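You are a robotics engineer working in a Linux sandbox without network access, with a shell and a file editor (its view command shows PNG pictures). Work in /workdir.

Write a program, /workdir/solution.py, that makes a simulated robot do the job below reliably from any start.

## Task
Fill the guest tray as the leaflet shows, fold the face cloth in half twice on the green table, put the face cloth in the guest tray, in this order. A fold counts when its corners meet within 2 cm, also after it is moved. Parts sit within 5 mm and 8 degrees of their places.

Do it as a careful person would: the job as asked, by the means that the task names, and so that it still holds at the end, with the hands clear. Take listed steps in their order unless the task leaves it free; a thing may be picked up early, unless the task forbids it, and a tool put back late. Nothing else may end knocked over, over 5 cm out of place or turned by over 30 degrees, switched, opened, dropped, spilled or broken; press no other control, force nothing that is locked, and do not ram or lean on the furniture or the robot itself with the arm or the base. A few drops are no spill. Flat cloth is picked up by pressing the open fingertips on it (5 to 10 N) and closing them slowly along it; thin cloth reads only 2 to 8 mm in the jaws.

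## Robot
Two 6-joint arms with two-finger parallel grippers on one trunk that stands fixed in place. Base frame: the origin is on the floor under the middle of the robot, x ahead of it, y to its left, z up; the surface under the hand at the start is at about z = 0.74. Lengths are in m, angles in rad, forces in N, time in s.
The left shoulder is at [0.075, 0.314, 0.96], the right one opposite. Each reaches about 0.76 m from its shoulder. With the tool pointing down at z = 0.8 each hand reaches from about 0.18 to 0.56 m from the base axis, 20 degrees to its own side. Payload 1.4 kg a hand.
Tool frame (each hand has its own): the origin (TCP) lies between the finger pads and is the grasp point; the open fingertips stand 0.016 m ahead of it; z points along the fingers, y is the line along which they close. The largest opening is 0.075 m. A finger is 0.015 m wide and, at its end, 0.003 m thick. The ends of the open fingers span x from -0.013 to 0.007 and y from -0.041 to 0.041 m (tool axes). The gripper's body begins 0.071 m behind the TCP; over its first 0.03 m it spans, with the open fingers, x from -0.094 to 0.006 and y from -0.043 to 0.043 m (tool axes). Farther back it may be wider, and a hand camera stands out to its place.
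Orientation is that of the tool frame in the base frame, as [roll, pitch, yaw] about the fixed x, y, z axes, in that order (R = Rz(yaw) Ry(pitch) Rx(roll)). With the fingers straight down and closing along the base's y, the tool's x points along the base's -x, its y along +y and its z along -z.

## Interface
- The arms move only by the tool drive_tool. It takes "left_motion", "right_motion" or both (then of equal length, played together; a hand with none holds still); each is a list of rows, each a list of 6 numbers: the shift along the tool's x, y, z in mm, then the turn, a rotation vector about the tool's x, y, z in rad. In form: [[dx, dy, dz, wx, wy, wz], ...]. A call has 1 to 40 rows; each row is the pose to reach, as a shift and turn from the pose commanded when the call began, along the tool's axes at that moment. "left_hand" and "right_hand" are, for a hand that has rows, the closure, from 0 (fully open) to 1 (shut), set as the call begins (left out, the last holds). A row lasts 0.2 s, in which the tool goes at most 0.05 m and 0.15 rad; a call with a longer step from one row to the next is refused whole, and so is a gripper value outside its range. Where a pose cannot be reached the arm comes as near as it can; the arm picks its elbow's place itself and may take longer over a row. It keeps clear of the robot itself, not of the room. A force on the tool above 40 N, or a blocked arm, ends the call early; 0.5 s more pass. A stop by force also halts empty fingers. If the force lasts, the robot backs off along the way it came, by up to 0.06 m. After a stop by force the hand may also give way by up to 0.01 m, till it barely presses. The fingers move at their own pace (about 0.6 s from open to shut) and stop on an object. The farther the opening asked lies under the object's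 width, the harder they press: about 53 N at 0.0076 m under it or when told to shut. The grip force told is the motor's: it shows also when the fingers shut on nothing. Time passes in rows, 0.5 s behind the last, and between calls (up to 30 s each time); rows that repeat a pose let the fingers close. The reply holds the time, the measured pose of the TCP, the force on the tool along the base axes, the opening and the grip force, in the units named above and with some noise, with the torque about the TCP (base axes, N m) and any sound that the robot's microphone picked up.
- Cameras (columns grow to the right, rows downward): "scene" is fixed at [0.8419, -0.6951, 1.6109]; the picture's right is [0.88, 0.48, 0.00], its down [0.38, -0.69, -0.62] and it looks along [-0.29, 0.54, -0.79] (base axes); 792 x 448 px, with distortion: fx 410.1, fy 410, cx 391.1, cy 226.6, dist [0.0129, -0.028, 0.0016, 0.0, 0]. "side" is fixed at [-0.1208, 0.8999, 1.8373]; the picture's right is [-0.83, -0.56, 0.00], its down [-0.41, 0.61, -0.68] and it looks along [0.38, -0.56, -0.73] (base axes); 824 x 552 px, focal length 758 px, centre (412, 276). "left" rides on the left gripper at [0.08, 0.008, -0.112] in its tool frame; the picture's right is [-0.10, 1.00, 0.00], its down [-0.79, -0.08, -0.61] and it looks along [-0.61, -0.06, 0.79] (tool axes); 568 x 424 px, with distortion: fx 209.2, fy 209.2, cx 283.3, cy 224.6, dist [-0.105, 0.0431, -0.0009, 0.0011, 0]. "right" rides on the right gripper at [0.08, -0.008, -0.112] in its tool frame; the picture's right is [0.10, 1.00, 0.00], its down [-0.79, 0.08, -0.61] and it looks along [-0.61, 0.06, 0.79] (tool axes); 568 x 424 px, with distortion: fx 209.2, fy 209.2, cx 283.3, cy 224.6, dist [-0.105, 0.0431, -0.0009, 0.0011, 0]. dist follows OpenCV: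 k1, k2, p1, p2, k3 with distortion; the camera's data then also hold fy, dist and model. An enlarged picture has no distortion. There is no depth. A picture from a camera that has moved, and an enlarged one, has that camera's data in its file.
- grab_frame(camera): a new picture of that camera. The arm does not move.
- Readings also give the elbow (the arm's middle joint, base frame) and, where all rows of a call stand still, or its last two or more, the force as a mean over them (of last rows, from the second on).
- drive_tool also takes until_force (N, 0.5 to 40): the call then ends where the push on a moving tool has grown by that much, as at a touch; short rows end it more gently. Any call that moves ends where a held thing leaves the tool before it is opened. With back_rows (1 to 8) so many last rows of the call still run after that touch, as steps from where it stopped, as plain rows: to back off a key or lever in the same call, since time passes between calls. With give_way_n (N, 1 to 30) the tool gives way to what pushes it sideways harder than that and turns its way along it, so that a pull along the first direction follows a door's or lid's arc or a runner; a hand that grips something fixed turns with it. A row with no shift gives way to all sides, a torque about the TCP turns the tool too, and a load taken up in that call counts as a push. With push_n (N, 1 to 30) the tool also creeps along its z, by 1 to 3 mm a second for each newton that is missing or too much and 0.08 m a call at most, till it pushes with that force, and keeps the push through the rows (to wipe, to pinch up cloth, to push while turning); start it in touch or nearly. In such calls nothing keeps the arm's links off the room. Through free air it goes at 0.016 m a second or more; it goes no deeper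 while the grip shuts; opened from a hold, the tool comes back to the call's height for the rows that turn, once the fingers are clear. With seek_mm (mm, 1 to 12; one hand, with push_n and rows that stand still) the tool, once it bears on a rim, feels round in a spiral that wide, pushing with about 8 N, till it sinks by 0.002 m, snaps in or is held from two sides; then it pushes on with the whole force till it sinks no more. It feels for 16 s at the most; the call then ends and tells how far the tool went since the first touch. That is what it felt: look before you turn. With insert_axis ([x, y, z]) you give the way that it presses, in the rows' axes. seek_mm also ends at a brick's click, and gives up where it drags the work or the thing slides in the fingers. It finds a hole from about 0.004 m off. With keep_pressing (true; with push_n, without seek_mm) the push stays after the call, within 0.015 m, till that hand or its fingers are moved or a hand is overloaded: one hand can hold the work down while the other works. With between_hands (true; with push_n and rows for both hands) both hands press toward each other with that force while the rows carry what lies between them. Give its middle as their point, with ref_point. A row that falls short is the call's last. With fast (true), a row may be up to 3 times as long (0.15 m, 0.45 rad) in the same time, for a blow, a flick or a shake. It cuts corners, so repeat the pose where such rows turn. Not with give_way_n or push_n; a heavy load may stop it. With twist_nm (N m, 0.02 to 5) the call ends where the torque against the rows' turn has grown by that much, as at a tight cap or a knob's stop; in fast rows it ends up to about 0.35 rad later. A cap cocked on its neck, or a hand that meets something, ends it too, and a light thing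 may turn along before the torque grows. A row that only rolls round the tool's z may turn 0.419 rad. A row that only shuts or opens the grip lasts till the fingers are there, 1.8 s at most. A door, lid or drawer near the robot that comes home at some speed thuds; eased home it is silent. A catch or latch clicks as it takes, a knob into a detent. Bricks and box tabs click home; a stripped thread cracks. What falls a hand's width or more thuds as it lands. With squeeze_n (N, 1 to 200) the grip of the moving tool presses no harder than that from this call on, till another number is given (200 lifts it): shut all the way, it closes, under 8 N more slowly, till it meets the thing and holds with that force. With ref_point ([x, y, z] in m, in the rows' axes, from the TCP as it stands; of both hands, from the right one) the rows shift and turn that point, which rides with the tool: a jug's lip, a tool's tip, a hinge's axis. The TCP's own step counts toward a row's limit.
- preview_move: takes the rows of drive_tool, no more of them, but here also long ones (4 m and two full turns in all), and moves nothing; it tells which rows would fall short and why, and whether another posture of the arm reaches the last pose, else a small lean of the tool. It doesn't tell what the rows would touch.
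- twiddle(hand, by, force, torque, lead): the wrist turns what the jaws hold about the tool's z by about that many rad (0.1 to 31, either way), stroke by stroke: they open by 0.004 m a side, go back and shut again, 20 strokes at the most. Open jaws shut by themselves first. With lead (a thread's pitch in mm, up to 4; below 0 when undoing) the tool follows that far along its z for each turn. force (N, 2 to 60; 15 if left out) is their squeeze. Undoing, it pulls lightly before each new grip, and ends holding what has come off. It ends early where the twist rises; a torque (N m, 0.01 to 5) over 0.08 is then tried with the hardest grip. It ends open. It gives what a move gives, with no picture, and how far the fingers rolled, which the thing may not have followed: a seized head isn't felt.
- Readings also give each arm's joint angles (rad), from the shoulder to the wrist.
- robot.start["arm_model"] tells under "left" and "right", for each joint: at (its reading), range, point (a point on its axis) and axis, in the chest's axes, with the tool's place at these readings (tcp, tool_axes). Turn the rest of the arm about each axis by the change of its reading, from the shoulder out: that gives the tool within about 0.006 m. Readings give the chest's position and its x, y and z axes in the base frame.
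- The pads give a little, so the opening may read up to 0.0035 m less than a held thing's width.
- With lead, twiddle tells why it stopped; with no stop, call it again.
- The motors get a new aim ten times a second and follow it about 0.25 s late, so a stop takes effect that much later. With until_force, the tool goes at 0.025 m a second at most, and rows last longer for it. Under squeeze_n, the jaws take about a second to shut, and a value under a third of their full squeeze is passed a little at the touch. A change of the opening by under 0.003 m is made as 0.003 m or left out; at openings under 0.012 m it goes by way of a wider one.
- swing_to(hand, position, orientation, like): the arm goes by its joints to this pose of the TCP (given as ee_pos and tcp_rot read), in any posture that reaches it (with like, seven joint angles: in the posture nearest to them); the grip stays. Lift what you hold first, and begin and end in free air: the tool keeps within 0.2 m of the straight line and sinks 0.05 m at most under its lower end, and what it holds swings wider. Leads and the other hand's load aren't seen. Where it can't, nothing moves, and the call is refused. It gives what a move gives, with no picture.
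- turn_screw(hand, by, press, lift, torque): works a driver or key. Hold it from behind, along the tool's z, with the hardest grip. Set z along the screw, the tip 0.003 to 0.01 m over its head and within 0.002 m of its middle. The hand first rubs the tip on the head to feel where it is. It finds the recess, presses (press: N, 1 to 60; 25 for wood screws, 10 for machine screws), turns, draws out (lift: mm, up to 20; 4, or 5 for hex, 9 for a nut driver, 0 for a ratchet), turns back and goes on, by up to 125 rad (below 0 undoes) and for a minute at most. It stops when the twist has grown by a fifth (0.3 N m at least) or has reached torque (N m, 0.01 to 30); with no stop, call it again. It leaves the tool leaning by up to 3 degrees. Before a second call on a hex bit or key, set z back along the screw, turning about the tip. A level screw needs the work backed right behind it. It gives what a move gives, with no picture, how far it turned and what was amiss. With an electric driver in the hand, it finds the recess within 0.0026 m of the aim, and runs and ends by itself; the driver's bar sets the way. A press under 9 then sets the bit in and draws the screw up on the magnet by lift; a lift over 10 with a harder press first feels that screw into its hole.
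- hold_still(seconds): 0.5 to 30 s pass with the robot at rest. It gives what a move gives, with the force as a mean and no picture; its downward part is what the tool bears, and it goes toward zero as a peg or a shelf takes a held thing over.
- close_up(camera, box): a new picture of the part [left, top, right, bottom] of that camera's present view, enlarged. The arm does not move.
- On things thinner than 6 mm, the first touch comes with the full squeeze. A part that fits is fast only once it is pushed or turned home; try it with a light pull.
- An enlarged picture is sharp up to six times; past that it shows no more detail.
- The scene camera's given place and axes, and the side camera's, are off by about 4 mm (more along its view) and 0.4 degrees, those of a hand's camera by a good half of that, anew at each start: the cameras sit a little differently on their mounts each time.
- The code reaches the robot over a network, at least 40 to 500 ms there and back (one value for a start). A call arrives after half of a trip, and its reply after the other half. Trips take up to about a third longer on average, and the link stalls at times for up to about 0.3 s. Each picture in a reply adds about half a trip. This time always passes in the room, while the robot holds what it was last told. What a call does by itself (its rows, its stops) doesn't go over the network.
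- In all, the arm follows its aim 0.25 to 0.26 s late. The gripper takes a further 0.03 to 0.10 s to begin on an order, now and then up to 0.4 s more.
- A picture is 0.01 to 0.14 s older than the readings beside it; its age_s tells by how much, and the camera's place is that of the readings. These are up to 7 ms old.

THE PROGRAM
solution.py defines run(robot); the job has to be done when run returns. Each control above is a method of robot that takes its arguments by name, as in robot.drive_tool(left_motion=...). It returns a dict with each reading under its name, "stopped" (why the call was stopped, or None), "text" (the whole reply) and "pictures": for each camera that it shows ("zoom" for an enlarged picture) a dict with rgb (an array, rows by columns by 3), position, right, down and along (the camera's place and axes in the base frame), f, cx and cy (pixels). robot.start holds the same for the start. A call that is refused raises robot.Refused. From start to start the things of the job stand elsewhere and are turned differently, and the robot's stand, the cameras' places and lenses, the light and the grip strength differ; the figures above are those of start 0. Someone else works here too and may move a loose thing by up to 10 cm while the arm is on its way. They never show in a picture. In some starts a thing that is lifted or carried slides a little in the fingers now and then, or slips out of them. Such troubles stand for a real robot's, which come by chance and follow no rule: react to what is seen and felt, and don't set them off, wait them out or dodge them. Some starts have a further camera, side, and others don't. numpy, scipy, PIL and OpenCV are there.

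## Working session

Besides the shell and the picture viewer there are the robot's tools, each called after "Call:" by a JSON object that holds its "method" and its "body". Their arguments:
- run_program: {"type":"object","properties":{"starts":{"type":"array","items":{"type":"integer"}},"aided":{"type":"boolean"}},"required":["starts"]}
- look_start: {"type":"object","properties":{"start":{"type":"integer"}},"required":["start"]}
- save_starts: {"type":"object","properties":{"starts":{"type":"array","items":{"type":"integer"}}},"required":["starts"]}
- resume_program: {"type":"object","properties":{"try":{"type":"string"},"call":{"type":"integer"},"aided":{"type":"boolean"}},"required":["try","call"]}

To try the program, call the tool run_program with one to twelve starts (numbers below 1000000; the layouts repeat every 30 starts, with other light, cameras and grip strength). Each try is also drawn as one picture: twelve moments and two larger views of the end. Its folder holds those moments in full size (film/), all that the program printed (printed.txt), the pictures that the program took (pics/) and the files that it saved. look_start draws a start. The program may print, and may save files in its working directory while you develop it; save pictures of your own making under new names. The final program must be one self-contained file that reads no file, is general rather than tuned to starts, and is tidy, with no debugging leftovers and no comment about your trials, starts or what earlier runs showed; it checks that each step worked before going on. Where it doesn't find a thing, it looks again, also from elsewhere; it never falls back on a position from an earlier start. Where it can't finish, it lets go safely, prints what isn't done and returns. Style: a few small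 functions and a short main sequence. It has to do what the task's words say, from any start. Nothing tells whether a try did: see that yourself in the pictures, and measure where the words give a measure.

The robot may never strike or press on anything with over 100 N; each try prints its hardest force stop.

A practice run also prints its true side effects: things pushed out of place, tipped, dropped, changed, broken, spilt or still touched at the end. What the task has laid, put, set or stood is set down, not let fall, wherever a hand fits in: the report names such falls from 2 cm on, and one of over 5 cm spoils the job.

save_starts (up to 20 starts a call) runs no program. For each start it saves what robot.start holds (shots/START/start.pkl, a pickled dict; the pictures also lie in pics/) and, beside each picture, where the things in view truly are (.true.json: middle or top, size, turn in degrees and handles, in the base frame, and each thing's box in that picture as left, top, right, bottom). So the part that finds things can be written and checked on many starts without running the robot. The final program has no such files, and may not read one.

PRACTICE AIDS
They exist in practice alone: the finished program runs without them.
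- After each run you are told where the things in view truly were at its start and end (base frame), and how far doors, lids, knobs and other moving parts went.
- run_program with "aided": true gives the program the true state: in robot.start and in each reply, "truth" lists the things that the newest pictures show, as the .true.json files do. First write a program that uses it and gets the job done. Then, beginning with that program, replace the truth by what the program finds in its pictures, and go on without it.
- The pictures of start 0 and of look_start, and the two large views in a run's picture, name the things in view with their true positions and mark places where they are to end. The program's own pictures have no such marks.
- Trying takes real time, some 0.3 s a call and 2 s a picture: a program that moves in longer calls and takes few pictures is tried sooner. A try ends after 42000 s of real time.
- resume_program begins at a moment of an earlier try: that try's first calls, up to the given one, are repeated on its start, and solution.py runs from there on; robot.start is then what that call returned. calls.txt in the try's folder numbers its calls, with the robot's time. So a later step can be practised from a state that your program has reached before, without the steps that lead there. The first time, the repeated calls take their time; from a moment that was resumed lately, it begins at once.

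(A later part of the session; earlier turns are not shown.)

```bash
cd /workdir && cat src/kin.py src/cam.py src/rig.py
```

```text
import itertools

import cv2
import numpy as np
from scipy import ndimage, optimize
from scipy.spatial import cKDTree
from scipy.spatial.transform import Rotation, Slerp

# ---------------------------------------------------------------- kinematics

TABLE_Z = 0.74
SIDES = {"left": 1, "right": -1}
BASE_X, BASE_Y, SHOULDER_Z, SHOULDER_OUT = 0.06, 0.3, 0.96, 0.02
UPPER_ARM, FOREARM, FOREARM_BEND, WRIST = 0.264, np.hypot(0.245, 0.06), np.arctan2(0.06, 0.245), 0.074
WRIST_TO_TCP = np.array([0.044, 0.0, 0.1663])
TOOL_AT_REST = np.array([[0.0, 0, 1], [0, 1, 0], [-1, 0, 0]])
UP = np.array([0.0, 0.0, 1.0])


def turn(axis, angle):
    """Rotation matrix about the x (0), y (1) or z (2) axis."""
    i, j = (axis + 1) % 3, (axis + 2) % 3
    m = np.eye(3)
    m[i, i] = m[j, j] = np.cos(angle)
    m[j, i] = np.sin(angle)
    m[i, j] = -m[j, i]
    return m


def unit(v):
    v = np.asarray(v, float)
    return v / np.maximum(np.linalg.norm(v, axis=-1, keepdims=True), 1e-12)


def wrap(angle):
    return (angle + np.pi) % (2 * np.pi) - np.pi


def hand_axes(heading, lean=0.0, roll=0.0):
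    """Tool axes: fingers down, leant towards the heading, then rolled about themselves."""
    return turn(2, heading) @ turn(1, np.pi - lean) @ turn(2, -roll)


def forward(side, q):
    """TCP position and tool axes for six joint angles."""
    s = SIDES[side]
    a1, a2, a3 = q[1], q[1] + q[2] - FOREARM_BEND, q[1] + q[2] + q[3]
    out = SHOULDER_OUT + UPPER_ARM * np.sin(a1) + FOREARM * np.sin(a2) + WRIST * np.sin(a3)
    high = SHOULDER_Z + UPPER_ARM * np.cos(a1) + FOREARM * np.cos(a2) + WRIST * np.cos(a3)
    swivel = turn(2, -s * q[0])
    axes = swivel @ turn(1, a3 - np.pi / 2) @ turn(2, s * (q[4] - np.pi / 2)) @ turn(0, -s * q[5]) @ TOOL_AT_REST
    return np.array([BASE_X, s * BASE_Y, high]) + out * swivel[:, 0] + axes @ WRIST_TO_TCP, axes


def inverse(side, position, axes):
    """Six joint angles for a TCP pose, or None beyond the arm's length."""
    s = SIDES[side]
    w = position - axes @ WRIST_TO_TCP - [BASE_X, s * BASE_Y, SHOULDER_Z]
    swivel = np.arctan2(w[1], w[0])
    m = turn(2, -swivel) @ axes @ TOOL_AT_REST.T
    a3 = np.arctan2(-m[2, 0], m[0, 0]) + np.pi / 2
    out, high = np.hypot(w[0], w[1]) - SHOULDER_OUT - WRIST * np.sin(a3), w[2] - WRIST * np.cos(a3)
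    cos_bend = (out ** 2 + high ** 2 - UPPER_ARM ** 2 - FOREARM ** 2) / (2 * UPPER_ARM * FOREARM)
    if abs(cos_bend) > 1:
        return None
    bend = np.arccos(cos_bend)
    a1 = np.arctan2(out, high) - np.arctan2(FOREARM * np.sin(bend), UPPER_ARM + FOREARM * np.cos(bend))
    return np.array([-s * swivel, a1, bend + FOREARM_BEND, wrap(a3 - a1 - bend - FOREARM_BEND),
                     np.pi / 2 + s * np.arcsin(np.clip(m[1, 0], -1, 1)), -s * np.arctan2(-m[1, 2], m[1, 1])])


def jacobian(side, q):
    """Shift and turn of the TCP, in base axes, per radian of each joint."""
    p, axes = forward(side, q)
    columns = []
    for step in np.eye(6) * 1e-5:
        p2, axes2 = forward(side, q + step)
        d = axes2 @ axes.T
        columns.append(np.r_[p2 - p, d[2, 1], d[0, 2], d[1, 0]] / 1e-5)
    return np.array(columns).T


# ------------------------------------------------------------------ pictures

class View:
    """One picture with its camera's pose (axes: right, down, along as columns)."""

    def __init__(self, picture):
        self.rgb = picture["rgb"]
        self.size = np.array(self.rgb.shape[1::-1])
        self.position = np.array(picture["position"], float)
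        self.axes = Rotation.from_matrix(np.array([picture[k] for k in ("right", "down", "along")]).T).as_matrix()
        self.focal = np.array([picture["f"], picture.get("fy", picture["f"])])
        self.centre = np.array([picture["cx"], picture["cy"]]) - 0.5
        self.dist = np.array(picture.get("dist", np.zeros(5)), float)

    def project(self, points, pose=None):
        """Pixels of points; those behind or far beside the camera land far outside the picture."""
        position, axes = pose or (self.position, self.axes)
        c = (np.asarray(points, float) - position) @ axes
        depth = np.maximum(c[..., 2], 1e-4)
        x, y = c[..., 0] / depth, c[..., 1] / depth
        k1, k2, p1, p2, k3 = self.dist
        r2 = np.minimum(x * x + y * y, 4.0)
        gain = 1 + r2 * (k1 + r2 * (k2 + r2 * k3))
        xc, yc = np.clip(x, -2, 2), np.clip(y, -2, 2)
        return np.stack([x * gain + 2 * p1 * xc * yc + p2 * (r2 + 2 * xc * xc),
                         y * gain + 2 * p2 * xc * yc + p1 * (r2 + 2 * yc * yc)], -1) * self.focal + self.centre

    def rays(self, pixels):
        flat = ((np.asarray(pixels, float) - self.centre) / self.focal).reshape(-1, 1, 2)
        flat = cv2.undistortPointsIter(flat, np.eye(3), self.dist, None, None, (cv2.TERM_CRITERIA_COUNT, 30, 0))
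        return unit(np.c_[flat[:, 0], np.ones(len(flat))] @ self.axes.T).reshape(*np.shape(pixels)[:-1], 3)

    def on_level(self, pixels, z):
        """Where the rays of the pixels meet the level z."""
        rays = self.rays(pixels)
        return self.position + rays * ((z - self.position[2]) / np.minimum(rays[..., 2:], -1e-3))

    def inside(self, pixels, margin=0):
        return np.all((pixels >= margin) & (pixels <= self.size - 1 - margin), -1)

    def scale(self, points):
        """Pixels per metre at the points."""
        return self.focal[0] / np.maximum((points - self.position) @ self.axes[:, 2], 0.01)


def sample(image, pixels):
    """Bilinear values of an image at pixels of any shape."""
    flat = np.clip(pixels.reshape(-1, 2), -1e4, 1e4).astype(np.float32)
    grid = np.resize(flat, (-(-max(len(flat), 1) // 512), 512, 2))
    values = cv2.remap(image, grid, None, cv2.INTER_LINEAR, borderMode=cv2.BORDER_REPLICATE)
    return values.reshape(-1, *image.shape[2:])[:len(flat)].reshape(*pixels.shape[:-1], *image.shape[2:])


# ----------------------------------------------------------------- the robot

OPENING = 0.075
TIP = 0.016
BACKLASH = np.array([2.5, 0.5, 0.3, 0.5, 2.0, 1.2]) / 1000


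class Trouble(Exception):
    """A step did not work."""


class Unknown:
    """Numbers that are fitted to pictures, with a Gaussian prior."""

    def __init__(self, value, spread):
        self.value = np.array(value, float)
        self.prior = self.value.copy()
        self.spread = np.broadcast_to(spread, self.value.shape)


def spin(vector):
    return cv2.Rodrigues(np.array(vector, float))[0]


def ring(radius, count=48):
    angles = np.arange(count) * 2 * np.pi / count
    return radius * np.c_[np.cos(angles), np.sin(angles)]


def block(low, high, step=0.015):
    """Points that fill a box."""
    spans = [np.linspace(a, b, int(np.ceil(abs(b - a) / step)) + 1) for a, b in zip(low, high)]
    return np.stack(np.meshgrid(*spans, indexing="ij"), -1).reshape(-1, len(spans))


def rod(a, b, radius):
    """Points on a cylinder from a to b."""
    across = np.linalg.svd(np.subtract(b, a)[None])[2][1:]
    return (np.linspace(a, b, 5)[:, None] + ring(radius, 8) @ across).reshape(-1, 3)


def plate(*sections):
    """Points on a finger from its sections (z, least x, inner y, outer y)."""
    cuts = np.concatenate([np.linspace(a, b, 4) for a, b in zip(sections, sections[1:])])
    return np.concatenate([block((x, inner, z), (0.006, outer, z)) for z, x, inner, outer in cuts])


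FINGER = [plate((TIP, -0.005, 0, 0.003), (-0.012, -0.031, 0.001, 0.007)),
          plate((-0.012, -0.031, 0.001, 0.007), (-0.037, -0.054, 0.002, 0.016)),
          plate((-0.037, -0.054, 0.002, 0.016), (-0.053, -0.096, 0.004, 0.022), (-0.085, -0.096, 0.005, 0.029))]
HAND = [block((-0.096, -0.046, -0.102), (0.006, 0.046, -0.066), 0.025),
        rod((-0.044, 0, -0.1), (-0.044, 0, -0.17), 0.032),
        block((-0.02, -0.014, -0.13), (0.08, 0.014, -0.118), 0.03),
        block((-0.012, -0.018, -0.012), (0.012, 0.018, 0.012)) @ turn(1, 0.66) + [0.0875, 0, -0.123]]


def hand_solids(position, axes, gap):
    """The fingers, the gripper's body and, last, its camera, as convex clouds of points."""
    fingers = [(piece + [0, gap / 2, 0]) * [1, s, 1] for piece in FINGER for s in (1, -1)]
    return [points @ axes.T + position for points in fingers + HAND]


class Arm:
    """An arm's readings, its command, and the calibration that gives its true pose."""

    def __init__(self, side, start):
        self.side = side
        self.base = np.array([BASE_X, SIDES[side] * BASE_Y, SHOULDER_Z])
        self.limits = np.delete(start["arm_model"][side]["range"], 2, 0) + [0.03, -0.03]
        self.limits[2, 0] = FOREARM_BEND + 0.12
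        self.offsets = Unknown([0, 0.012, 0, 0, 0, 0], [0.015, 0.015, 0.015, 0.07, 0.03, 0.05])
        self.stand = Unknown([0, 0, 0, 0, -0.015], [0.015, 0.005, 0.005, 0.01, 0.01])
        self.mount = Unknown(np.zeros(6), [0.003] * 3 + [0.004] * 3)
        self.way, self.trim = np.ones(6), np.zeros(6)
        self.read(start)
        self.goal = self.q.copy()
        self.sent = self.parked = self.bulk = self.load = self.hold = None

    def read(self, reply):
        self.reading = np.delete(reply[self.side + "_joint angles"], 2)
        self.q = self.reading - BACKLASH * self.way
        self.gap = reply[self.side + "_finger_gap"]

    def bend(self, q):
        """How far the joints truly are from their readings."""
        pitch = q[1] + q[2] + q[3]
        return self.offsets.value + [0, 0, 0, 0.012 * np.sin(pitch), 0.0075 * (q[4] - np.pi / 2) * np.cos(pitch), 0]

    def pose(self, q=None):
        """True TCP position and tool axes."""
        q = self.q if q is None else q
        position, axes = forward(self.side, q + self.bend(q))
        tilt = spin([*self.stand.value[3:], 0])
        return tilt @ (position - self.base) + self.base + self.stand.value[:3], tilt @ axes

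    def aim(self):
        return self.pose(self.goal)

    def solve(self, position, axes, margin=0.0):
        """Joint readings that put the tool truly at the pose, or None."""
        tilt = spin([*self.stand.value[3:], 0])
        q = inverse(self.side, (position - self.base - self.stand.value[:3]) @ tilt + self.base, tilt.T @ axes)
        if q is not None:
            q = q - self.bend(q - self.bend(q))
            if np.all(q > self.limits[:, 0] + margin) and np.all(q < self.limits[:, 1] - margin):
                return q
        return None

    def bearing(self, point):
        return np.arctan2(point[1] - self.base[1], point[0] - self.base[0])

    def distance(self, point):
        return np.hypot(point[1] - self.base[1], point[0] - self.base[0])

    def solids(self, q=None, gap=None):
        """The links and the hand as convex clouds of points."""
        q = self.q if q is None else q
        out = turn(2, -SIDES[self.side] * q[0])[:, 0]
        pitches = np.cumsum(q[1:4]) - [0, FOREARM_BEND, 0]
        links = np.outer(np.sin(pitches), out) + np.outer(np.cos(pitches), UP)
        shoulder = self.base + SHOULDER_OUT * out
        elbow, wrist, knuckle = shoulder + np.cumsum(links * [[UPPER_ARM], [FOREARM], [WRIST]], 0)
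        over, ahead = (np.sin(a) * UP - np.cos(a) * out for a in pitches[1:])
        return [rod(shoulder - 0.05 * links[0], elbow + 0.05 * links[0], 0.05),
                rod(elbow + 0.03 * over - 0.04 * links[1], wrist + 0.035 * links[1], 0.055),
                rod(knuckle - 0.04 * ahead, knuckle + 0.1 * ahead, 0.043),
                *hand_solids(*self.pose(q), self.gap if gap is None else gap)]

    def lead(self):
        """What the command must be ahead of the goal for the joints to overcome their friction."""
        reach = self.distance(forward(self.side, self.goal)[0])
        up = np.array([5.5, 7 + 32 * reach, 15, 14.5, 13.5, 13]) / 1000
        down = np.array([5.5, max(75 * reach - 4.5, 12), 21, 15.5, 14, 13]) / 1000
        return np.where(self.way > 0, up, -down) + self.way * BACKLASH + self.trim

    def command(self, goal):
        """Take the next goal; the joint command that brings the arm there."""
        step = goal - self.goal
        back = step * self.way < -0.0005
        self.way[back] *= -1
        self.trim[back] = 0
        self.goal = goal.copy()
        return goal + self.lead()

    def nudge(self, step):
        """Aim the resting joints a small step on, with the lead that they were found to need."""
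        back, on = step * self.way < 0, step * self.way > 0
        self.trim += self.goal - self.q
        self.trim[on] = (np.maximum(self.trim * self.way, -0.003) * self.way)[on]
        self.way[back] *= -1
        self.trim[back] = -0.002 * self.way[back]
        self.goal = self.q + step


class Rig:
    """Moves the arms along joint paths, and takes pictures."""

    def __init__(self, robot):
        self.robot = robot
        self.arms = self.left, self.right = [Arm(side, robot.start) for side in SIDES]
        self.scene_error = Unknown(np.zeros(6), [0.004, 0.004, 0.008] + [0.007] * 3)
        self.tints, self.screen = {}, None
        self.lenses = {camera: View(robot.start["pictures"][camera]) for camera in ("scene", *SIDES)}
        for arm in self.arms:
            position, axes = forward(arm.side, np.delete(robot.start["arm_model"][arm.side]["at"], 2))
            lens = self.lenses[arm.side]
            arm.eye = (lens.position - position) @ axes, axes.T @ lens.axes
            self.take_over(arm)

    def read(self, reply):
        for arm in self.arms:
            arm.read(reply)
        return reply

    def take_over(self, arm):
        """Command the pose where the arm is, so that the commanded pose is known."""
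        arm.sent = forward(arm.side, arm.reading)
        try:
            self.read(self.robot.swing_to(hand=arm.side, position=arm.sent[0].tolist(),
                                          orientation=Rotation.from_matrix(arm.sent[1]).as_euler("xyz").tolist(),
                                          like=np.insert(arm.reading, 2, 0).tolist()))
        except self.robot.Refused as why:
            log("take_over refused", why)
        arm.goal, arm.trim = arm.q.copy(), np.zeros(6)

    def play(self, paths, gaps=None, squeeze=None):
        """Run equally long joint paths, and set the finger gaps as they begin."""
        poses = {arm: [arm.sent] + [forward(arm.side, arm.command(q)) for q in path] for arm, path in paths.items()}
        poses = spaced(poses, 0.048, 0.145)
        for first in range(0, len(next(iter(poses.values()))), 40):
            call = {arm.side + "_hand": float(np.clip(1 - gap / OPENING, 0, 1)) for arm, gap in (gaps or {}).items()}
            call.update({"squeeze_n": squeeze} if squeeze else {})
            for arm in paths:
                origin, axes = arm.sent
                batch = poses[arm][first:first + 40]
                call[arm.side + "_motion"] = [
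                    np.r_[(p - origin) @ axes * 1000, Rotation.from_matrix(axes.T @ r).as_rotvec()].tolist()
                    for p, r in batch]
                arm.sent = batch[-1]
            reply = self.read(self.robot.drive_tool(**call))
            if reply["stopped"] or "short" in reply["text"]:
                log("STOPPED", reply["stopped"], [t for t in reply["text"].split("\n") if "short" in t])
                for arm in paths:
                    self.take_over(arm)
                raise Trouble("the move was cut short")

    def follow(self, waypoints, speed=0.15, **grip):
        """Move tools in straight lines through equally many true poses."""
        poses = spaced({arm: [arm.aim(), *way] for arm, way in waypoints.items()}, speed / 5, min(speed, 0.11))
        paths = {arm: [arm.solve(*pose) for pose in way] for arm, way in poses.items()}
        if any(q is None for path in paths.values() for q in path):
            raise Trouble("a pose is out of reach")
        self.play(paths, **grip)

    def swing(self, goals, **grip):
        """Move arms evenly by their joints."""
        count = 1 + int(max(np.abs(q - arm.goal).max() for arm, q in goals.items()) / 0.1)
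        self.play({arm: np.linspace(arm.goal, q, count + 1)[1:] for arm, q in goals.items()}, **grip)

    def grip(self, gaps, squeeze=None, rows=3):
        self.play({arm: [arm.goal] * rows for arm in gaps}, gaps, squeeze)

    def rest(self, seconds=0.5):
        self.read(self.robot.hold_still(seconds=seconds))

    def settle(self, arm, position, within, joints=range(5), weights=(1, 1, 1), rounds=3):
        """Work off what friction has left between the TCP and a position, with as few joints as will do."""
        for _ in range(rounds):
            miss = (position - arm.pose()[0]) * weights
            log("miss", miss * 1000)
            if np.linalg.norm(miss) < within:
                break
            levers = jacobian(arm.side, arm.q)[:3] * np.c_[list(weights)]
            options = []
            for chosen in map(list, itertools.chain(*[itertools.combinations(joints, count) for count in (1, 2, 3)])):
                step = np.zeros(6)
                step[chosen] = np.clip(np.linalg.lstsq(levers[:, chosen], miss, rcond=0.05)[0], -0.04, 0.04)
                cost = np.sum((miss - levers @ step) ** 2) + np.sum((0.002 * levers[:, chosen]) ** 2) + 0.03 ** 2 * step @ step
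                options.append((cost, step))
            step = min(options, key=lambda option: option[0])[1]
            before, way = arm.q.copy(), arm.way.copy()
            arm.nudge(step)
            self.play({arm: [arm.goal] * 3})
            log("nudge", (step * 1000).round(1), ((arm.q - before) * 1000).round(1), way * arm.way, (arm.trim * arm.way * 1000).round(1))

    def clearance(self, arm, points):
        """Distance from points of one arm to the trunk, its own base and the other arm, parked."""
        other = self.left if arm is self.right else self.right
        return np.minimum.reduce([box_distance(points, *TRUNK[0][[0, -1]]) - 0.012,
                                  box_distance(points - arm.base, (0, 0, -0.1), (0, 0, 0)) - 0.085,
                                  other.bulk.query(points, distance_upper_bound=0.07)[0] - 0.025])

    def look(self, arm=None, around=None):
        """A picture from a hand's camera or the scene camera, enlarged to show the given points."""
        camera = arm.side if arm else "scene"
        lens = self.lenses[camera]
        box = None
        if around is not None:
            pixels = lens.project(around, eye_pose(arm, arm.q) if arm else None)
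            middle, half = (pixels.max(0) + pixels.min(0)) / 2, np.ptp(pixels, axis=0) / 2
            half = lens.size * max(*(half / lens.size), 1 / 12)
            if half[0] < 0.45 * lens.size[0]:
                middle = np.clip(middle, half, lens.size - half)
                box = np.r_[middle - half, middle + half].round().astype(int).tolist()
        if box:
            picture = self.robot.close_up(camera=camera, box=box)["pictures"]["zoom"]
        else:
            picture = self.robot.grab_frame(camera=camera)["pictures"][camera]
        return Shot(picture, self, arm)


def spaced(poses, step, angle):
    """Poses after the first, with more in between, so that no tool goes farther than step or turns more than angle."""
    result = {arm: [] for arm in poses}
    for i in range(len(next(iter(poses.values()))) - 1):
        legs = {arm: (way[i + 1][0] - way[i][0], Rotation.from_matrix(way[i + 1][1] @ way[i][1].T).as_rotvec())
                for arm, way in poses.items()}
        count = 1 + int(max(max(np.linalg.norm(d) / step, np.linalg.norm(w) / angle) for d, w in legs.values()))
        for arm, (d, w) in legs.items():
            position, axes = poses[arm][i]
            result[arm] += [(position + d * t, spin(w * t) @ axes) for t in np.arange(1, count + 1) / count]
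    return result


def nudged(position, axes, error):
    return position + axes @ error[:3], axes @ spin(error[3:])


def eye_pose(arm, q):
    position, axes = arm.pose(q)
    return nudged(position + axes @ arm.eye[0], axes @ arm.eye[1], arm.mount.value)


TRUNK = [block((-0.08, -0.42, 0.81), (0.13, 0.42, 0.88), 0.08), rod((0, 0, 0.88), (0, 0, 1.7), 0.04)]


class Shot(View):
    """A picture whose camera pose follows the calibration, with what the robot hides marked."""

    def __init__(self, picture, rig, arm):
        super().__init__(picture)
        self.arm, self.q = arm, arm.q.copy() if arm else None
        self.given, self.screen = (self.position, self.axes), rig.screen
        self.error = Unknown(np.zeros(6), [0.0007] * 3 + [0.0025] * 3) if arm else rig.scene_error
        self.unknowns = [self.error] + ([arm.offsets, arm.stand, arm.mount] if arm else [])
        self.position, self.axes = self.pose()
        self.smooth = cv2.GaussianBlur(self.rgb.astype(np.float32), (0, 0), 0.8)
        self.hidden = np.zeros(self.rgb.shape[:2], np.uint8)
        for solid in TRUNK + [s for other in rig.arms for s in (other.solids()[3:-2] if other is arm else other.solids())]:
            self.hide(solid)
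        self.tint = rig.tints[arm] = table_tint(self, rig.tints.get(arm))
        keep(self)

    def pose(self):
        return nudged(*(eye_pose(self.arm, self.q) if self.arm else self.given), self.error.value)

    def hide(self, solid, margin=0.001):
        solid = solid[(solid - self.position) @ self.axes[:, 2] > 0.02]
        if len(solid) > 2:
            hull = cv2.convexHull(np.clip(self.project(solid), -2e4, 2e4).astype(np.int32))
            cv2.fillConvexPoly(self.hidden, hull, 255)
            cv2.polylines(self.hidden, [hull], True, 255, int(3 + 2 * margin * self.scale(solid).mean()))

    def open(self, pixels):
        """Which pixels lie in the picture and are not hidden."""
        return self.inside(pixels, 2) & (sample(self.hidden, pixels) == 0)

    def sees(self, points):
        """Which points are hidden neither by the robot nor by the leaflet."""
        ways = self.position - points
        ways = ways * np.minimum(1, 0.27 / np.maximum(ways[..., 2:], 1e-3))
        blocked = [self.screen.clearance(points + share * ways) < 0.01 for share in np.linspace(0.05, 1, 12)]
        return self.open(self.project(points)) & ~np.any(blocked, 0)

    def colours(self, pixels=None):
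        """Colours relative to the table's."""
        return chroma(self.smooth if pixels is None else sample(self.smooth, pixels)) - self.tint

    def painted(self, paint):
        """How well each pixel suits a colour."""
        return paint(self.colours()).astype(np.float32)
```

```bash
cd /workdir && cat src/fit.py src/things.py src/parts.py src/survey.py
```

```text
# ------------------------------------------------------- colours and outlines

def chroma(rgb):
    """Log ratios of red and of blue to green, and log brightness."""
    logs = np.log(np.asarray(rgb, np.float32) + 6)
    return np.stack([logs[..., 0] - logs[..., 1], logs[..., 2] - logs[..., 1], logs[..., 1]], -1)


def table_tint(shot, known):
    """The table's colour in a picture: the commonest one ahead of the robot, or the one nearest to the known."""
    pixels = block((0, 0), shot.size - 1, 6)
    ground = shot.on_level(pixels, TABLE_Z)
    ahead = shot.open(pixels) & (np.abs(ground[:, 0] - 0.58) < 0.3) & (np.abs(ground[:, 1]) < 0.45)
    colours = chroma(sample(shot.smooth, pixels[ahead]))
    colours = colours[(colours[:, 2] > 4.0) & (colours[:, 2] < 5.5)]
    if known is None:
        counts, a, b = np.histogram2d(colours[:, 0], colours[:, 1], 80, [[-0.7, 0.2], [-0.8, 0.3]])
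        greenness = ramp(-a[:-1, None] - b[None, :-1], 0.1, 0.3)
        i, j = np.unravel_index((ndimage.gaussian_filter(counts, 2) * greenness).argmax(), counts.shape)
        known = np.array([a[i], b[j], 5.0], np.float32)
    near = colours[(np.abs(colours[:, 0] - known[0]) < 0.05) & (np.abs(colours[:, 1] - known[1]) < 0.1)]
    return np.median(near, 0) if len(near) > 100 else known


def ramp(x, zero, one):
    return np.clip((x - zero) / (one - zero), 0, 1)


def band(x, a, b, c, d):
    return ramp(x, a, b) * ramp(x, d, c)


def is_table(c):
    return ramp(c[..., 0] + 0.3 * np.maximum(c[..., 1], -0.1), 0.13, 0.07) * ramp(np.abs(c[..., 1]), 0.32, 0.22)


def is_wood(c):
    return ramp(c[..., 0], 0.14, 0.24) * ramp(c[..., 0], 0.75, 0.6) * ramp(c[..., 1], 0.05, -0.05)


def is_cloth(c):
    return ramp(c[..., 0], 0.04, 0.12) * ramp(c[..., 0], 0.7, 0.55) * ramp(c[..., 1], 0.28, 0.4)


def oblong(x, y):
    return np.array([[x, y], [-x, y], [-x, -y], [x, -y]]) / 2


def at_level(xy, z):
    xy = np.asarray(xy, float)[..., :2]
    return np.concatenate([xy, np.broadcast_to(z, xy.shape[:-1])[..., None]], -1)


def along_loop(loop, step):
    """Evenly spaced points on a closed line, and its tangents there."""
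    legs = np.roll(loop, -1, 0) - loop
    ends = np.cumsum(np.linalg.norm(legs, axis=1))
    at = np.arange(step / 2, ends[-1], step)
    i = np.searchsorted(ends, at)
    return loop[i] + legs[i] - unit(legs[i]) * (ends[i] - at)[:, None], unit(legs[i])


def silhouette(corners, eye, step):
    """Points and anticlockwise tangents of a convex body's outline as seen from the eye."""
    sight = unit(unit(corners - eye).mean(0))
    across = np.linalg.svd(sight[None])[2][1]
    flat = (corners - eye) @ np.array([across, np.cross(across, sight), sight]).T
    hull = cv2.convexHull((1000 * flat[:, :2] / np.maximum(flat[:, 2:], 1e-3)).astype(np.float32), returnPoints=False)
    return along_loop(corners[hull[:, 0]], step)


def find_edges(shot, points, tangents, reach, score):
    """Search across an outline for edges whose inner and outer colours score; indices, pixels and normals."""
    pixels = shot.project(points)
    normals = unit(shot.project(points + 1e-4 * tangents) - pixels)[:, ::-1] * [-1, 1]
    gap = 5
    offsets = np.arange(-int(2 * reach) - gap, int(2 * reach) + gap + 1) / 2
    lines = pixels[:, None] + offsets[:, None] * normals[:, None]
    rgb, colours, free = sample(shot.smooth, lines), shot.colours(lines), shot.open(lines)
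    slope = np.linalg.norm(rgb[:, gap + 1:1 - gap] - rgb[:, gap - 1:-1 - gap], axis=-1)
    peak = (slope >= ndimage.maximum_filter1d(slope, 3, axis=1)) & free[:, :-2 * gap] & free[:, 2 * gap:]
    peak[:, [0, -1]] = False
    merit = peak * score(colours[:, :-2 * gap], colours[:, 2 * gap:]) * slope / (slope + 6)
    merit /= 1 + 0.5 * (offsets[gap:-gap] / reach) ** 2
    rows = np.flatnonzero(merit.max(1) > 0.2)
    best = merit.argmax(1)[rows]
    a, b, c = (slope[rows, best + k] for k in (-1, 0, 1))
    shift = offsets[best + gap] + 0.25 * (c - a) / np.maximum(2 * b - a - c, 1e-6)
    return rows, pixels[rows] + shift[:, None] * normals[rows], normals[rows]


class Match:
    """The edges of a body found in a shot; called, it gives how many pixels each is off the model."""

    def __init__(self, shot, body, reach):
        self.shot, self.body, self.unknowns = shot, body, shot.unknowns + [body.place]
        origin, axes = body.pose()
        found, self.expected = [], 0
        for points, tangents, score in body.outlines((shot.position - origin) @ axes):
            world = points @ axes.T + origin
            rows, pixels, normals = find_edges(shot, world, tangents @ axes.T, reach, score)
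            found.append((points[rows], pixels, normals))
            self.expected += shot.open(shot.project(world)).sum()
        self.points, self.pixels, self.normals = map(np.concatenate, zip(*found))

    def __call__(self):
        origin, axes = self.body.pose()
        return np.sum((self.shot.project(self.points @ axes.T + origin, self.shot.pose()) - self.pixels) * self.normals, 1)


def adjust(matches, free, noise):
    """One robust Gauss-Newton step of the free unknowns."""
    firsts = dict(zip(free, np.cumsum([0] + [len(u.value) for u in free])))
    slope = np.concatenate([(u.value - u.prior) / u.spread for u in free])
    curve = np.eye(len(slope))
    for match in matches:
        miss, index, columns = match(), [], []
        for u in filter(firsts.__contains__, match.unknowns):
            for i in range(len(u.value)):
                u.value[i] += 1e-6
                columns.append((match() - miss) * 1e6 * u.spread[i])
                u.value[i] -= 1e-6
                index.append(firsts[u] + i)
        if index:
            weighted = np.array(columns) / (noise ** 2 + miss ** 2) / 3
            curve[np.ix_(index, index)] += weighted @ np.array(columns).T
            slope[index] += weighted @ miss
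    step = np.linalg.solve(curve, slope)
    for u in free:
        u.value -= step[firsts[u]:firsts[u] + len(u.value)] * u.spread


def refine(shots, bodies, free, reaches):
    """Fit the free unknowns to the bodies' outlines; gives the share of the visible outline that is found."""
    for reach in reaches:
        matches = [Match(shot, body, reach) for shot in shots for body in bodies]
        for _ in range(3 if free else 0):
            adjust(matches, list(dict.fromkeys(free)), reach / 6)
        for shot in shots:
            shot.position, shot.axes = shot.pose()
    return sum(np.sum(np.abs(match()) < 1.5) for match in matches) / max(sum(m.expected for m in matches), 12)


# -------------------------------------------------------- table, tray, leaflet

class Slab:
    """Something that stands level, at x, y and a turn."""

    def __init__(self, place):
        self.place = Unknown(place, [0.02, 0.02, 0.1])

    def pose(self):
        return at_level(self.place.value, TABLE_Z), turn(2, self.place.value[2])

    def world(self, points):
        origin, axes = self.pose()
        return np.asarray(points) @ axes.T + origin

    def local(self, points):
        origin, axes = self.pose()
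        return (points - origin) @ axes


def box_distance(points, low, high):
    out = np.maximum(np.subtract(low, points), points - high)
    return np.linalg.norm(np.maximum(out, 0), axis=-1) + np.minimum(out.max(-1), 0)


class Table(Slab):
    size = np.array([0.7, 0.9])

    def outlines(self, eye):
        return [(*along_loop(at_level(oblong(*self.size), -0.001), 0.012),
                 lambda inner, outer: is_table(inner) * ramp(outer[..., 0], 0.15, 0.3))]

    def inset(self, points):
        """How far points lie inside the table's edge."""
        return -box_distance(self.local(at_level(points, TABLE_Z))[..., :2], -self.size / 2, self.size / 2)


class Tray(Slab):
    size, height, deck, floor, bay = np.array([0.216, 0.32]), 0.026, 0.018, 0.006, (0.0, -0.052)
    pockets = {"dish": (-0.06, 0.1, 0.029), "pot": (0.02, 0.124, 0.021),
               "candle": (0.074, 0.082, 0.0185), "balm": (0.008, 0.068, 0.009)}
    corners = np.concatenate([at_level(oblong(*size), 0.0), at_level(oblong(*size), height - 0.0004)])

    def __init__(self, place, filled=()):
        super().__init__(place)
        self.filled = filled

    def covers(self, points, margin=0.0):
        return box_distance(self.local(points)[..., :2], -self.size / 2, self.size / 2) < margin

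    def rim(self, name):
        x, y, radius = self.pockets[name]
        return at_level(ring(radius) + [x, y], self.deck)

    def outlines(self, eye):
        def sunk(inner, outer):
            return is_wood(outer) * ramp(outer[..., 2] - inner[..., 2], 0.03, 0.2) * ramp(inner[..., 0], 0.14, 0.24)
        return [(*silhouette(self.corners, eye, 0.006), lambda inner, outer: is_wood(inner) * is_table(outer)),
                *[(*along_loop(self.rim(name), 0.003), sunk) for name in self.pockets if name not in self.filled]]

    def clearance(self, points):
        """Distance to the rim and to the deck with the pockets."""
        p = self.local(points)
        x, y = self.size / 2
        mirrored = np.concatenate([np.abs(p[..., :2]), p[..., 2:]], -1)
        return np.minimum.reduce([box_distance(mirrored, (x - 0.008, -y, -1), (x, y, self.height)),
                                  box_distance(mirrored, (-x, y - 0.008, -1), (x, y, self.height)),
                                  box_distance(p, (-x, 0.048, -1), (x, y, self.deck))])


class Leaflet(Slab):
    sheet = np.array([[-0.096, -0.21, 0], [-0.096, 0.21, 0], [0.04, 0.21, 0.265], [0.04, -0.21, 0.265]])

    def corners(self):
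        return self.world(np.r_[along_loop(self.sheet, 0.05)[0], self.sheet, [[0.096, -0.21, 0], [0.096, 0.21, 0]]])

    def clearance(self, points):
        x, y, z = np.moveaxis(self.local(points), -1, 0)
        return np.maximum.reduce([np.abs(y) - 0.21, z - 0.265, x - 0.096, 0.457 * z - 0.89 * (x + 0.096)])


def find_oblong(shot, evidence, size, z, turns):
    """The place of an oblong that has the evidence inside it and not around it."""
    step = 0.005
    grid = np.stack(np.meshgrid(np.arange(0, 1.2, step), np.arange(-0.75, 0.75, step), indexing="ij"), -1)
    pixels = shot.project(at_level(grid, z))
    votes = ((evidence(shot.colours(pixels)) - 0.4) * shot.open(pixels)).astype(np.float32)
    span = np.arange(-int(0.6 * np.hypot(*size) / step), int(0.6 * np.hypot(*size) / step) + 1) * step
    best = []
    for angle in turns:
        local = np.stack(np.meshgrid(span, span, indexing="ij"), -1) @ turn(2, angle)[:2, :2]
        out = box_distance(local, -size / 2, size / 2)
        score = cv2.filter2D(votes, -1, (-np.sign(out) * (np.abs(out + 0.01) < 0.035)).astype(np.float32),
                             borderType=cv2.BORDER_CONSTANT)
        best.append((score.max(), *grid.reshape(-1, 2)[score.argmax()], angle))
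    return max(best)[1:]


def find_table(shot):
    table = Table(find_oblong(shot, is_table, Table.size, TABLE_Z, np.radians(np.arange(-20, 21, 4))))
    if refine([shot], [table], [table.place], (12, 6, 3)) < 0.15:
        raise Trouble("the table is not found")
    return table


def find_leaflet(shots, table):
    """The place where the sheet covers the table and has table or floor around it."""
    places = block((-0.05, -0.3, -0.07), (0.3, 0.3, 0.07), 0.01) * [1, 1, 3] + table.place.value
    middle = Leaflet.sheet.mean(0)
    score = 0
    for shot in shots:
        c = shot.colours()
        ground = np.maximum(is_table(c * [1.3, 1.3, 1]), ramp(c[..., 0], 0.5, 0.7)).astype(np.float32)
        for grow, sign in ((0.94, -1), (1.06, 1)):
            x, y, z = (middle + grow * (along_loop(Leaflet.sheet, 0.03)[0] - middle)).T
            cos, sin = np.cos(places[:, 2:]), np.sin(places[:, 2:])
            pixels = shot.project(np.stack([places[:, :1] + cos * x - sin * y, places[:, 1:2] + sin * x + cos * y,
                                            TABLE_Z + z + 0 * cos], -1))
            score = score + sign * np.sum((sample(ground, pixels) - 0.5) * shot.open(pixels), 1)
    return Leaflet(places[score.argmax()])


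def find_tray(rig, shot):
    """The tray's place from a wide shot; an enlarged one tells which end has the pockets."""
    x, y, angle = find_oblong(shot, is_wood, Tray.size, TABLE_Z + 0.015, np.radians(np.arange(0, 180, 3)))
    trays = [Tray((x, y, angle + flip)) for flip in (0, np.pi)]
    close = rig.look(shot.arm, trays[0].world(1.15 * Tray.corners))
    shares = [refine([close], [tray], [tray.place], (20, 10, 5, 3)) for tray in trays]
    log("tray shares", shares)
    if max(shares) < 0.4:
        raise Trouble("the tray is not found")
    return trays[np.argmax(shares)], close


# ----------------------------------------------------------------- the parts

def is_white(c):
    return band(c[..., 0], 0.03, 0.07, 0.18, 0.25) * band(c[..., 1], 0.0, 0.07, 0.3, 0.38) * ramp(c[..., 2], -0.8, -0.4)


def is_pale(c):
    return band(c[..., 0], 0.01, 0.05, 0.22, 0.3) * band(c[..., 1], -0.25, -0.15, 0.3, 0.38) * ramp(c[..., 2], -1.1, -0.7)


def is_yellow(c):
    return (ramp(c[..., 0] + 0.4 * np.maximum(c[..., 2], 0), 0.03, 0.1) * ramp(c[..., 0], 0.4, 0.32)
            * ramp(c[..., 1] + 1.1 * c[..., 0], 0, -0.06) * ramp(c[..., 1], -0.17, -0.27))


def is_orange(c):
    return band(c[..., 0], 0.27, 0.35, 0.7, 0.85) * ramp(c[..., 1] + 1.1 * c[..., 0], 0.03, -0.08)


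def is_blue(c):
    return ramp(c[..., 0], 0.05, -0.05) * ramp(c[..., 1] - c[..., 0], 0.15, 0.3)


def is_black(c):
    return band(c[..., 0], 0.02, 0.07, 0.24, 0.3) * band(c[..., 1], -0.06, 0.02, 0.28, 0.38) * ramp(c[..., 2], -0.25, -0.6)


def is_red(c):
    return ramp(c[..., 0], 0.5, 0.65) * ramp(c[..., 1], -0.02, 0.1) * ramp(c[..., 0] - c[..., 1], 0.1, 0.25)


class Part:
    """A round part. Its outline and its sharp circles are (radius, height) in mm; its origin is its foot."""

    def __init__(self, name, profile, circles, foot, head, border, grip):
        self.name, self.foot, self.head, self.border, self.grip = name, foot, head, border / 1000, grip / 1000
        self.radius, self.height = np.max(profile, 0) / 1000
        self.corners = np.concatenate([at_level(ring(r), z) for r, z in profile]) / 1000
        self.circles = [along_loop(at_level(ring(r), z) / 1000, 0.002) for r, z in circles]
        self.frame, self.stowed = None, False

    def put(self, origin, axes, spread=(0.01, 0.01, 0.0005, 0.003, 0.003, 1e-4)):
        self.frame, self.place = (np.array(origin), axes), Unknown(np.zeros(6), spread)

    def pose(self):
        origin, axes = self.frame
        turned = spin(self.place.value[3:]) @ axes
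        return origin + self.place.value[:3] + (axes - turned)[:, 2] * self.grip, turned

    world, local = Slab.world, Slab.local

    def middle(self):
        return self.world([0, 0, self.height / 2])

    def paint(self, heights, colours):
        """How well colours suit the part at these heights."""
        return np.where(heights > self.border, self.head(colours), self.foot(colours))

    def outlines(self, eye):
        def fringe(inner, outer):
            return self.paint(points[:, 2:], inner) * (1 - 0.72 * self.paint(points[:, 2:], outer))

        def crease(inner, outer):
            return np.maximum(self.head(inner) * ramp(inner[..., 2] - outer[..., 2], 0.02, 0.12),
                              self.foot(outer) - self.foot(inner))
        points, tangents = silhouette(self.corners, eye, 0.002)
        lines = [(points, tangents, fringe)]
        for p, t in self.circles:
            facing = np.sum(unit(eye - p)[:, :2] * unit(p[:, :2]), 1) > 0.1
            lines.append((p[facing], t[facing] * np.sign(eye[2] - p[0, 2]), crease))
        return lines

    def clearance(self, points):
        p = self.local(points)
        return box_distance(np.stack([np.hypot(p[..., 0], p[..., 1]), p[..., 2]], -1), (-1, 0), (self.radius, self.height))


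def make_parts():
    """The parts in the leaflet's order."""
    return [Part("dish", [(26.5, 0), (28, 1.5), (28, 22)], [(28, 22)], is_pale, is_white, 15, 16),
            Part("soap", [(18.5, 0), (21.5, 3), (21.5, 25), (18.5, 28)], [(21.5, 25)], is_yellow, is_yellow, 14, 19),
            Part("pot", [(18.5, 0), (20, 1.5), (20, 29), (19.5, 41), (18.5, 42)], [(19.5, 30)], is_blue, is_black, 30, 26),
            Part("candle", [(16, 0), (17.5, 1.5), (17.5, 42), (15.5, 44)], [(17.5, 42)], is_orange, is_orange, 22, 28),
            Part("balm", [(7, 0), (8, 1), (8, 65), (7, 66)], [(8, 46)], is_pale, is_red, 46, 44)]


def likeness(part, shots, origins, axis):
    """How much the shots look like the part at each origin: its colours inside its outline, and not around it."""
    probes = np.r_[ring(0.8 * part.radius, 8), ring(1.15 * part.radius + 0.004, 8)[:5]]
    total, weight = 0, 0.3
    for shot in shots:
        sight, clear = (origins - shot.position)[:, None], shot.sees(origins + part.height * axis)
        aside = unit(np.cross(sight, axis))
        beyond = np.cross(aside, axis) * np.sign(sight @ axis)[..., None]
        for paint, height, way, share in ((part.head, 0.95, 1, 0.7), (part.foot, 0.05, -1, 0.3)):
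            pixels = shot.project(origins[:, None] + height * part.height * axis
                                  + probes[:, :1] * aside + way * probes[:, 1:] * beyond)
            values, seen = sample(shot.painted(paint), pixels), shot.open(pixels).all(1) & clear
            total = total + share * seen * (values[:, :8].mean(1) - values[:, 8:].mean(1))
            weight = weight + share * seen
    return total / weight


def fit_part(part, shots, reach):
    """Fit a part to its outline, from as far off as reach; gives the best share of it that a shot shows."""
    shots = [shot for shot in shots if shot.sees(part.world(part.corners)).mean() > 0.4]
    shots = sorted(shots, key=lambda shot: -shot.scale(part.middle()))[:3]
    best = 0, part.place.value
    for start in [[0, 0], *ring(reach, 6)] if shots else []:
        part.place.value = np.r_[start, 0.0, 0, 0, 0]
        widest = max(reach * shots[0].scale(part.middle()), 3)
        refine(shots, [part], [part.place], np.geomspace(widest, 2.5, 2 + int(np.log2(widest / 2.5))))
        share = max(refine([shot], [part], [], (2,)) for shot in shots)
        if share > best[0]:
            best = share, part.place.value
        if share > 0.75:
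            break
    share, part.place.value = best
    return share


def peaks(points, scores, count, apart):
    """The best scoring points, each some way from the others."""
    scores = scores.copy()
    for _ in range(count):
        best = scores.argmax()
        yield points[best], scores[best]
        scores[np.linalg.norm(points - points[best], axis=1) < apart] = -np.inf


# ---------------------------------------------------- survey and calibration

# Inward bearing, distance and height of the TCP; inward heading, lean and inward roll of the tool.
LOOKOUTS = [(0.35, 0.24, 1.02, 0, 0.1, 0), (0.1, 0.33, 0.97, 0, 0, 1.2), (0.0, 0.4, 0.92, 0, 0.1, 0.2),
            (0.3, 0.3, 0.92, 1.3, 0.35, -1.0), (0.5, 0.26, 0.9, 0, -0.35, 0), (0.9, 0.36, 0.97, 0, 0.05, -1.3),
            (0.9, 0.47, 0.92, -1.0, 0.35, 0.6), (0.5, 0.42, 1.05, 0, 0.55, 0), (0.7, 0.6, 0.89, 0, 0.65, 0)]


def lookout(arm, bearing, distance, height, heading, lean, roll):
    inward = -SIDES[arm.side]
    position = at_level(arm.base + distance * turn(2, inward * bearing)[:, 0], height)
    return inverse(arm.side, position, hand_axes(inward * (bearing + heading), lean, inward * roll))


def parking_posture(rig, arm):
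    """A folded posture that keeps out of the scene camera's view of the table."""
    lens = rig.lenses["scene"]
    costs = []
    postures = [np.array([swivel, -0.5, 1.9, 1.2, np.pi / 2, 0]) for swivel in (-0.3, -0.7, -1.1, -1.5)]
    for q in postures:
        shadow = lens.on_level(lens.project(np.concatenate(arm.solids(q))), TABLE_Z)
        costs.append(np.mean(box_distance(shadow[:, :2], (0.17, -0.55), (0.9, 0.55)) < 0) - 0.01 * q[0])
    return postures[np.argmin(costs)]


def calibrate(rig, shots, table, tray, reaches):
    """Fit the arms, the cameras, the table and the tray to all the shots together."""
    free = [table.place, tray.place] + [u for shot in shots for u in shot.unknowns]
    return refine(shots, [table, tray], free, reaches)


def survey(rig):
    """Find the table, the tray and the leaflet, and calibrate the arms on them."""
    for arm in rig.arms:
        arm.parked = parking_posture(rig, arm)
        arm.bulk = cKDTree(np.concatenate(arm.solids(arm.parked)))
    rig.swing({arm: arm.parked for arm in rig.arms})
    wide = rig.look()
    table = find_table(wide)
    tray, close = find_tray(rig, wide)
    shots = [wide, close]
    for arm in rig.arms:
        for place in LOOKOUTS:
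            rig.swing({arm: lookout(arm, *place)})
            rig.rest()
            shots.append(rig.look(arm))
        rig.swing({arm: arm.parked})
    for arm in rig.arms:
        own = [shot for shot in shots if shot.arm is arm]
        log("coarse", refine(own, [table, tray], [arm.offsets, arm.stand], (48, 32, 16)))
    log("calibration", calibrate(rig, shots, table, tray, (12, 6, 3, 3)))
    leaflet = rig.screen = find_leaflet([shot for shot in shots if shot.arm and shot.position[2] > 1.07], table)
    for shot in shots:
        shot.hide(leaflet.corners(), 0.005)
    log("calibration", calibrate(rig, shots, table, tray, (3,)))
    return table, tray, leaflet, shots
```

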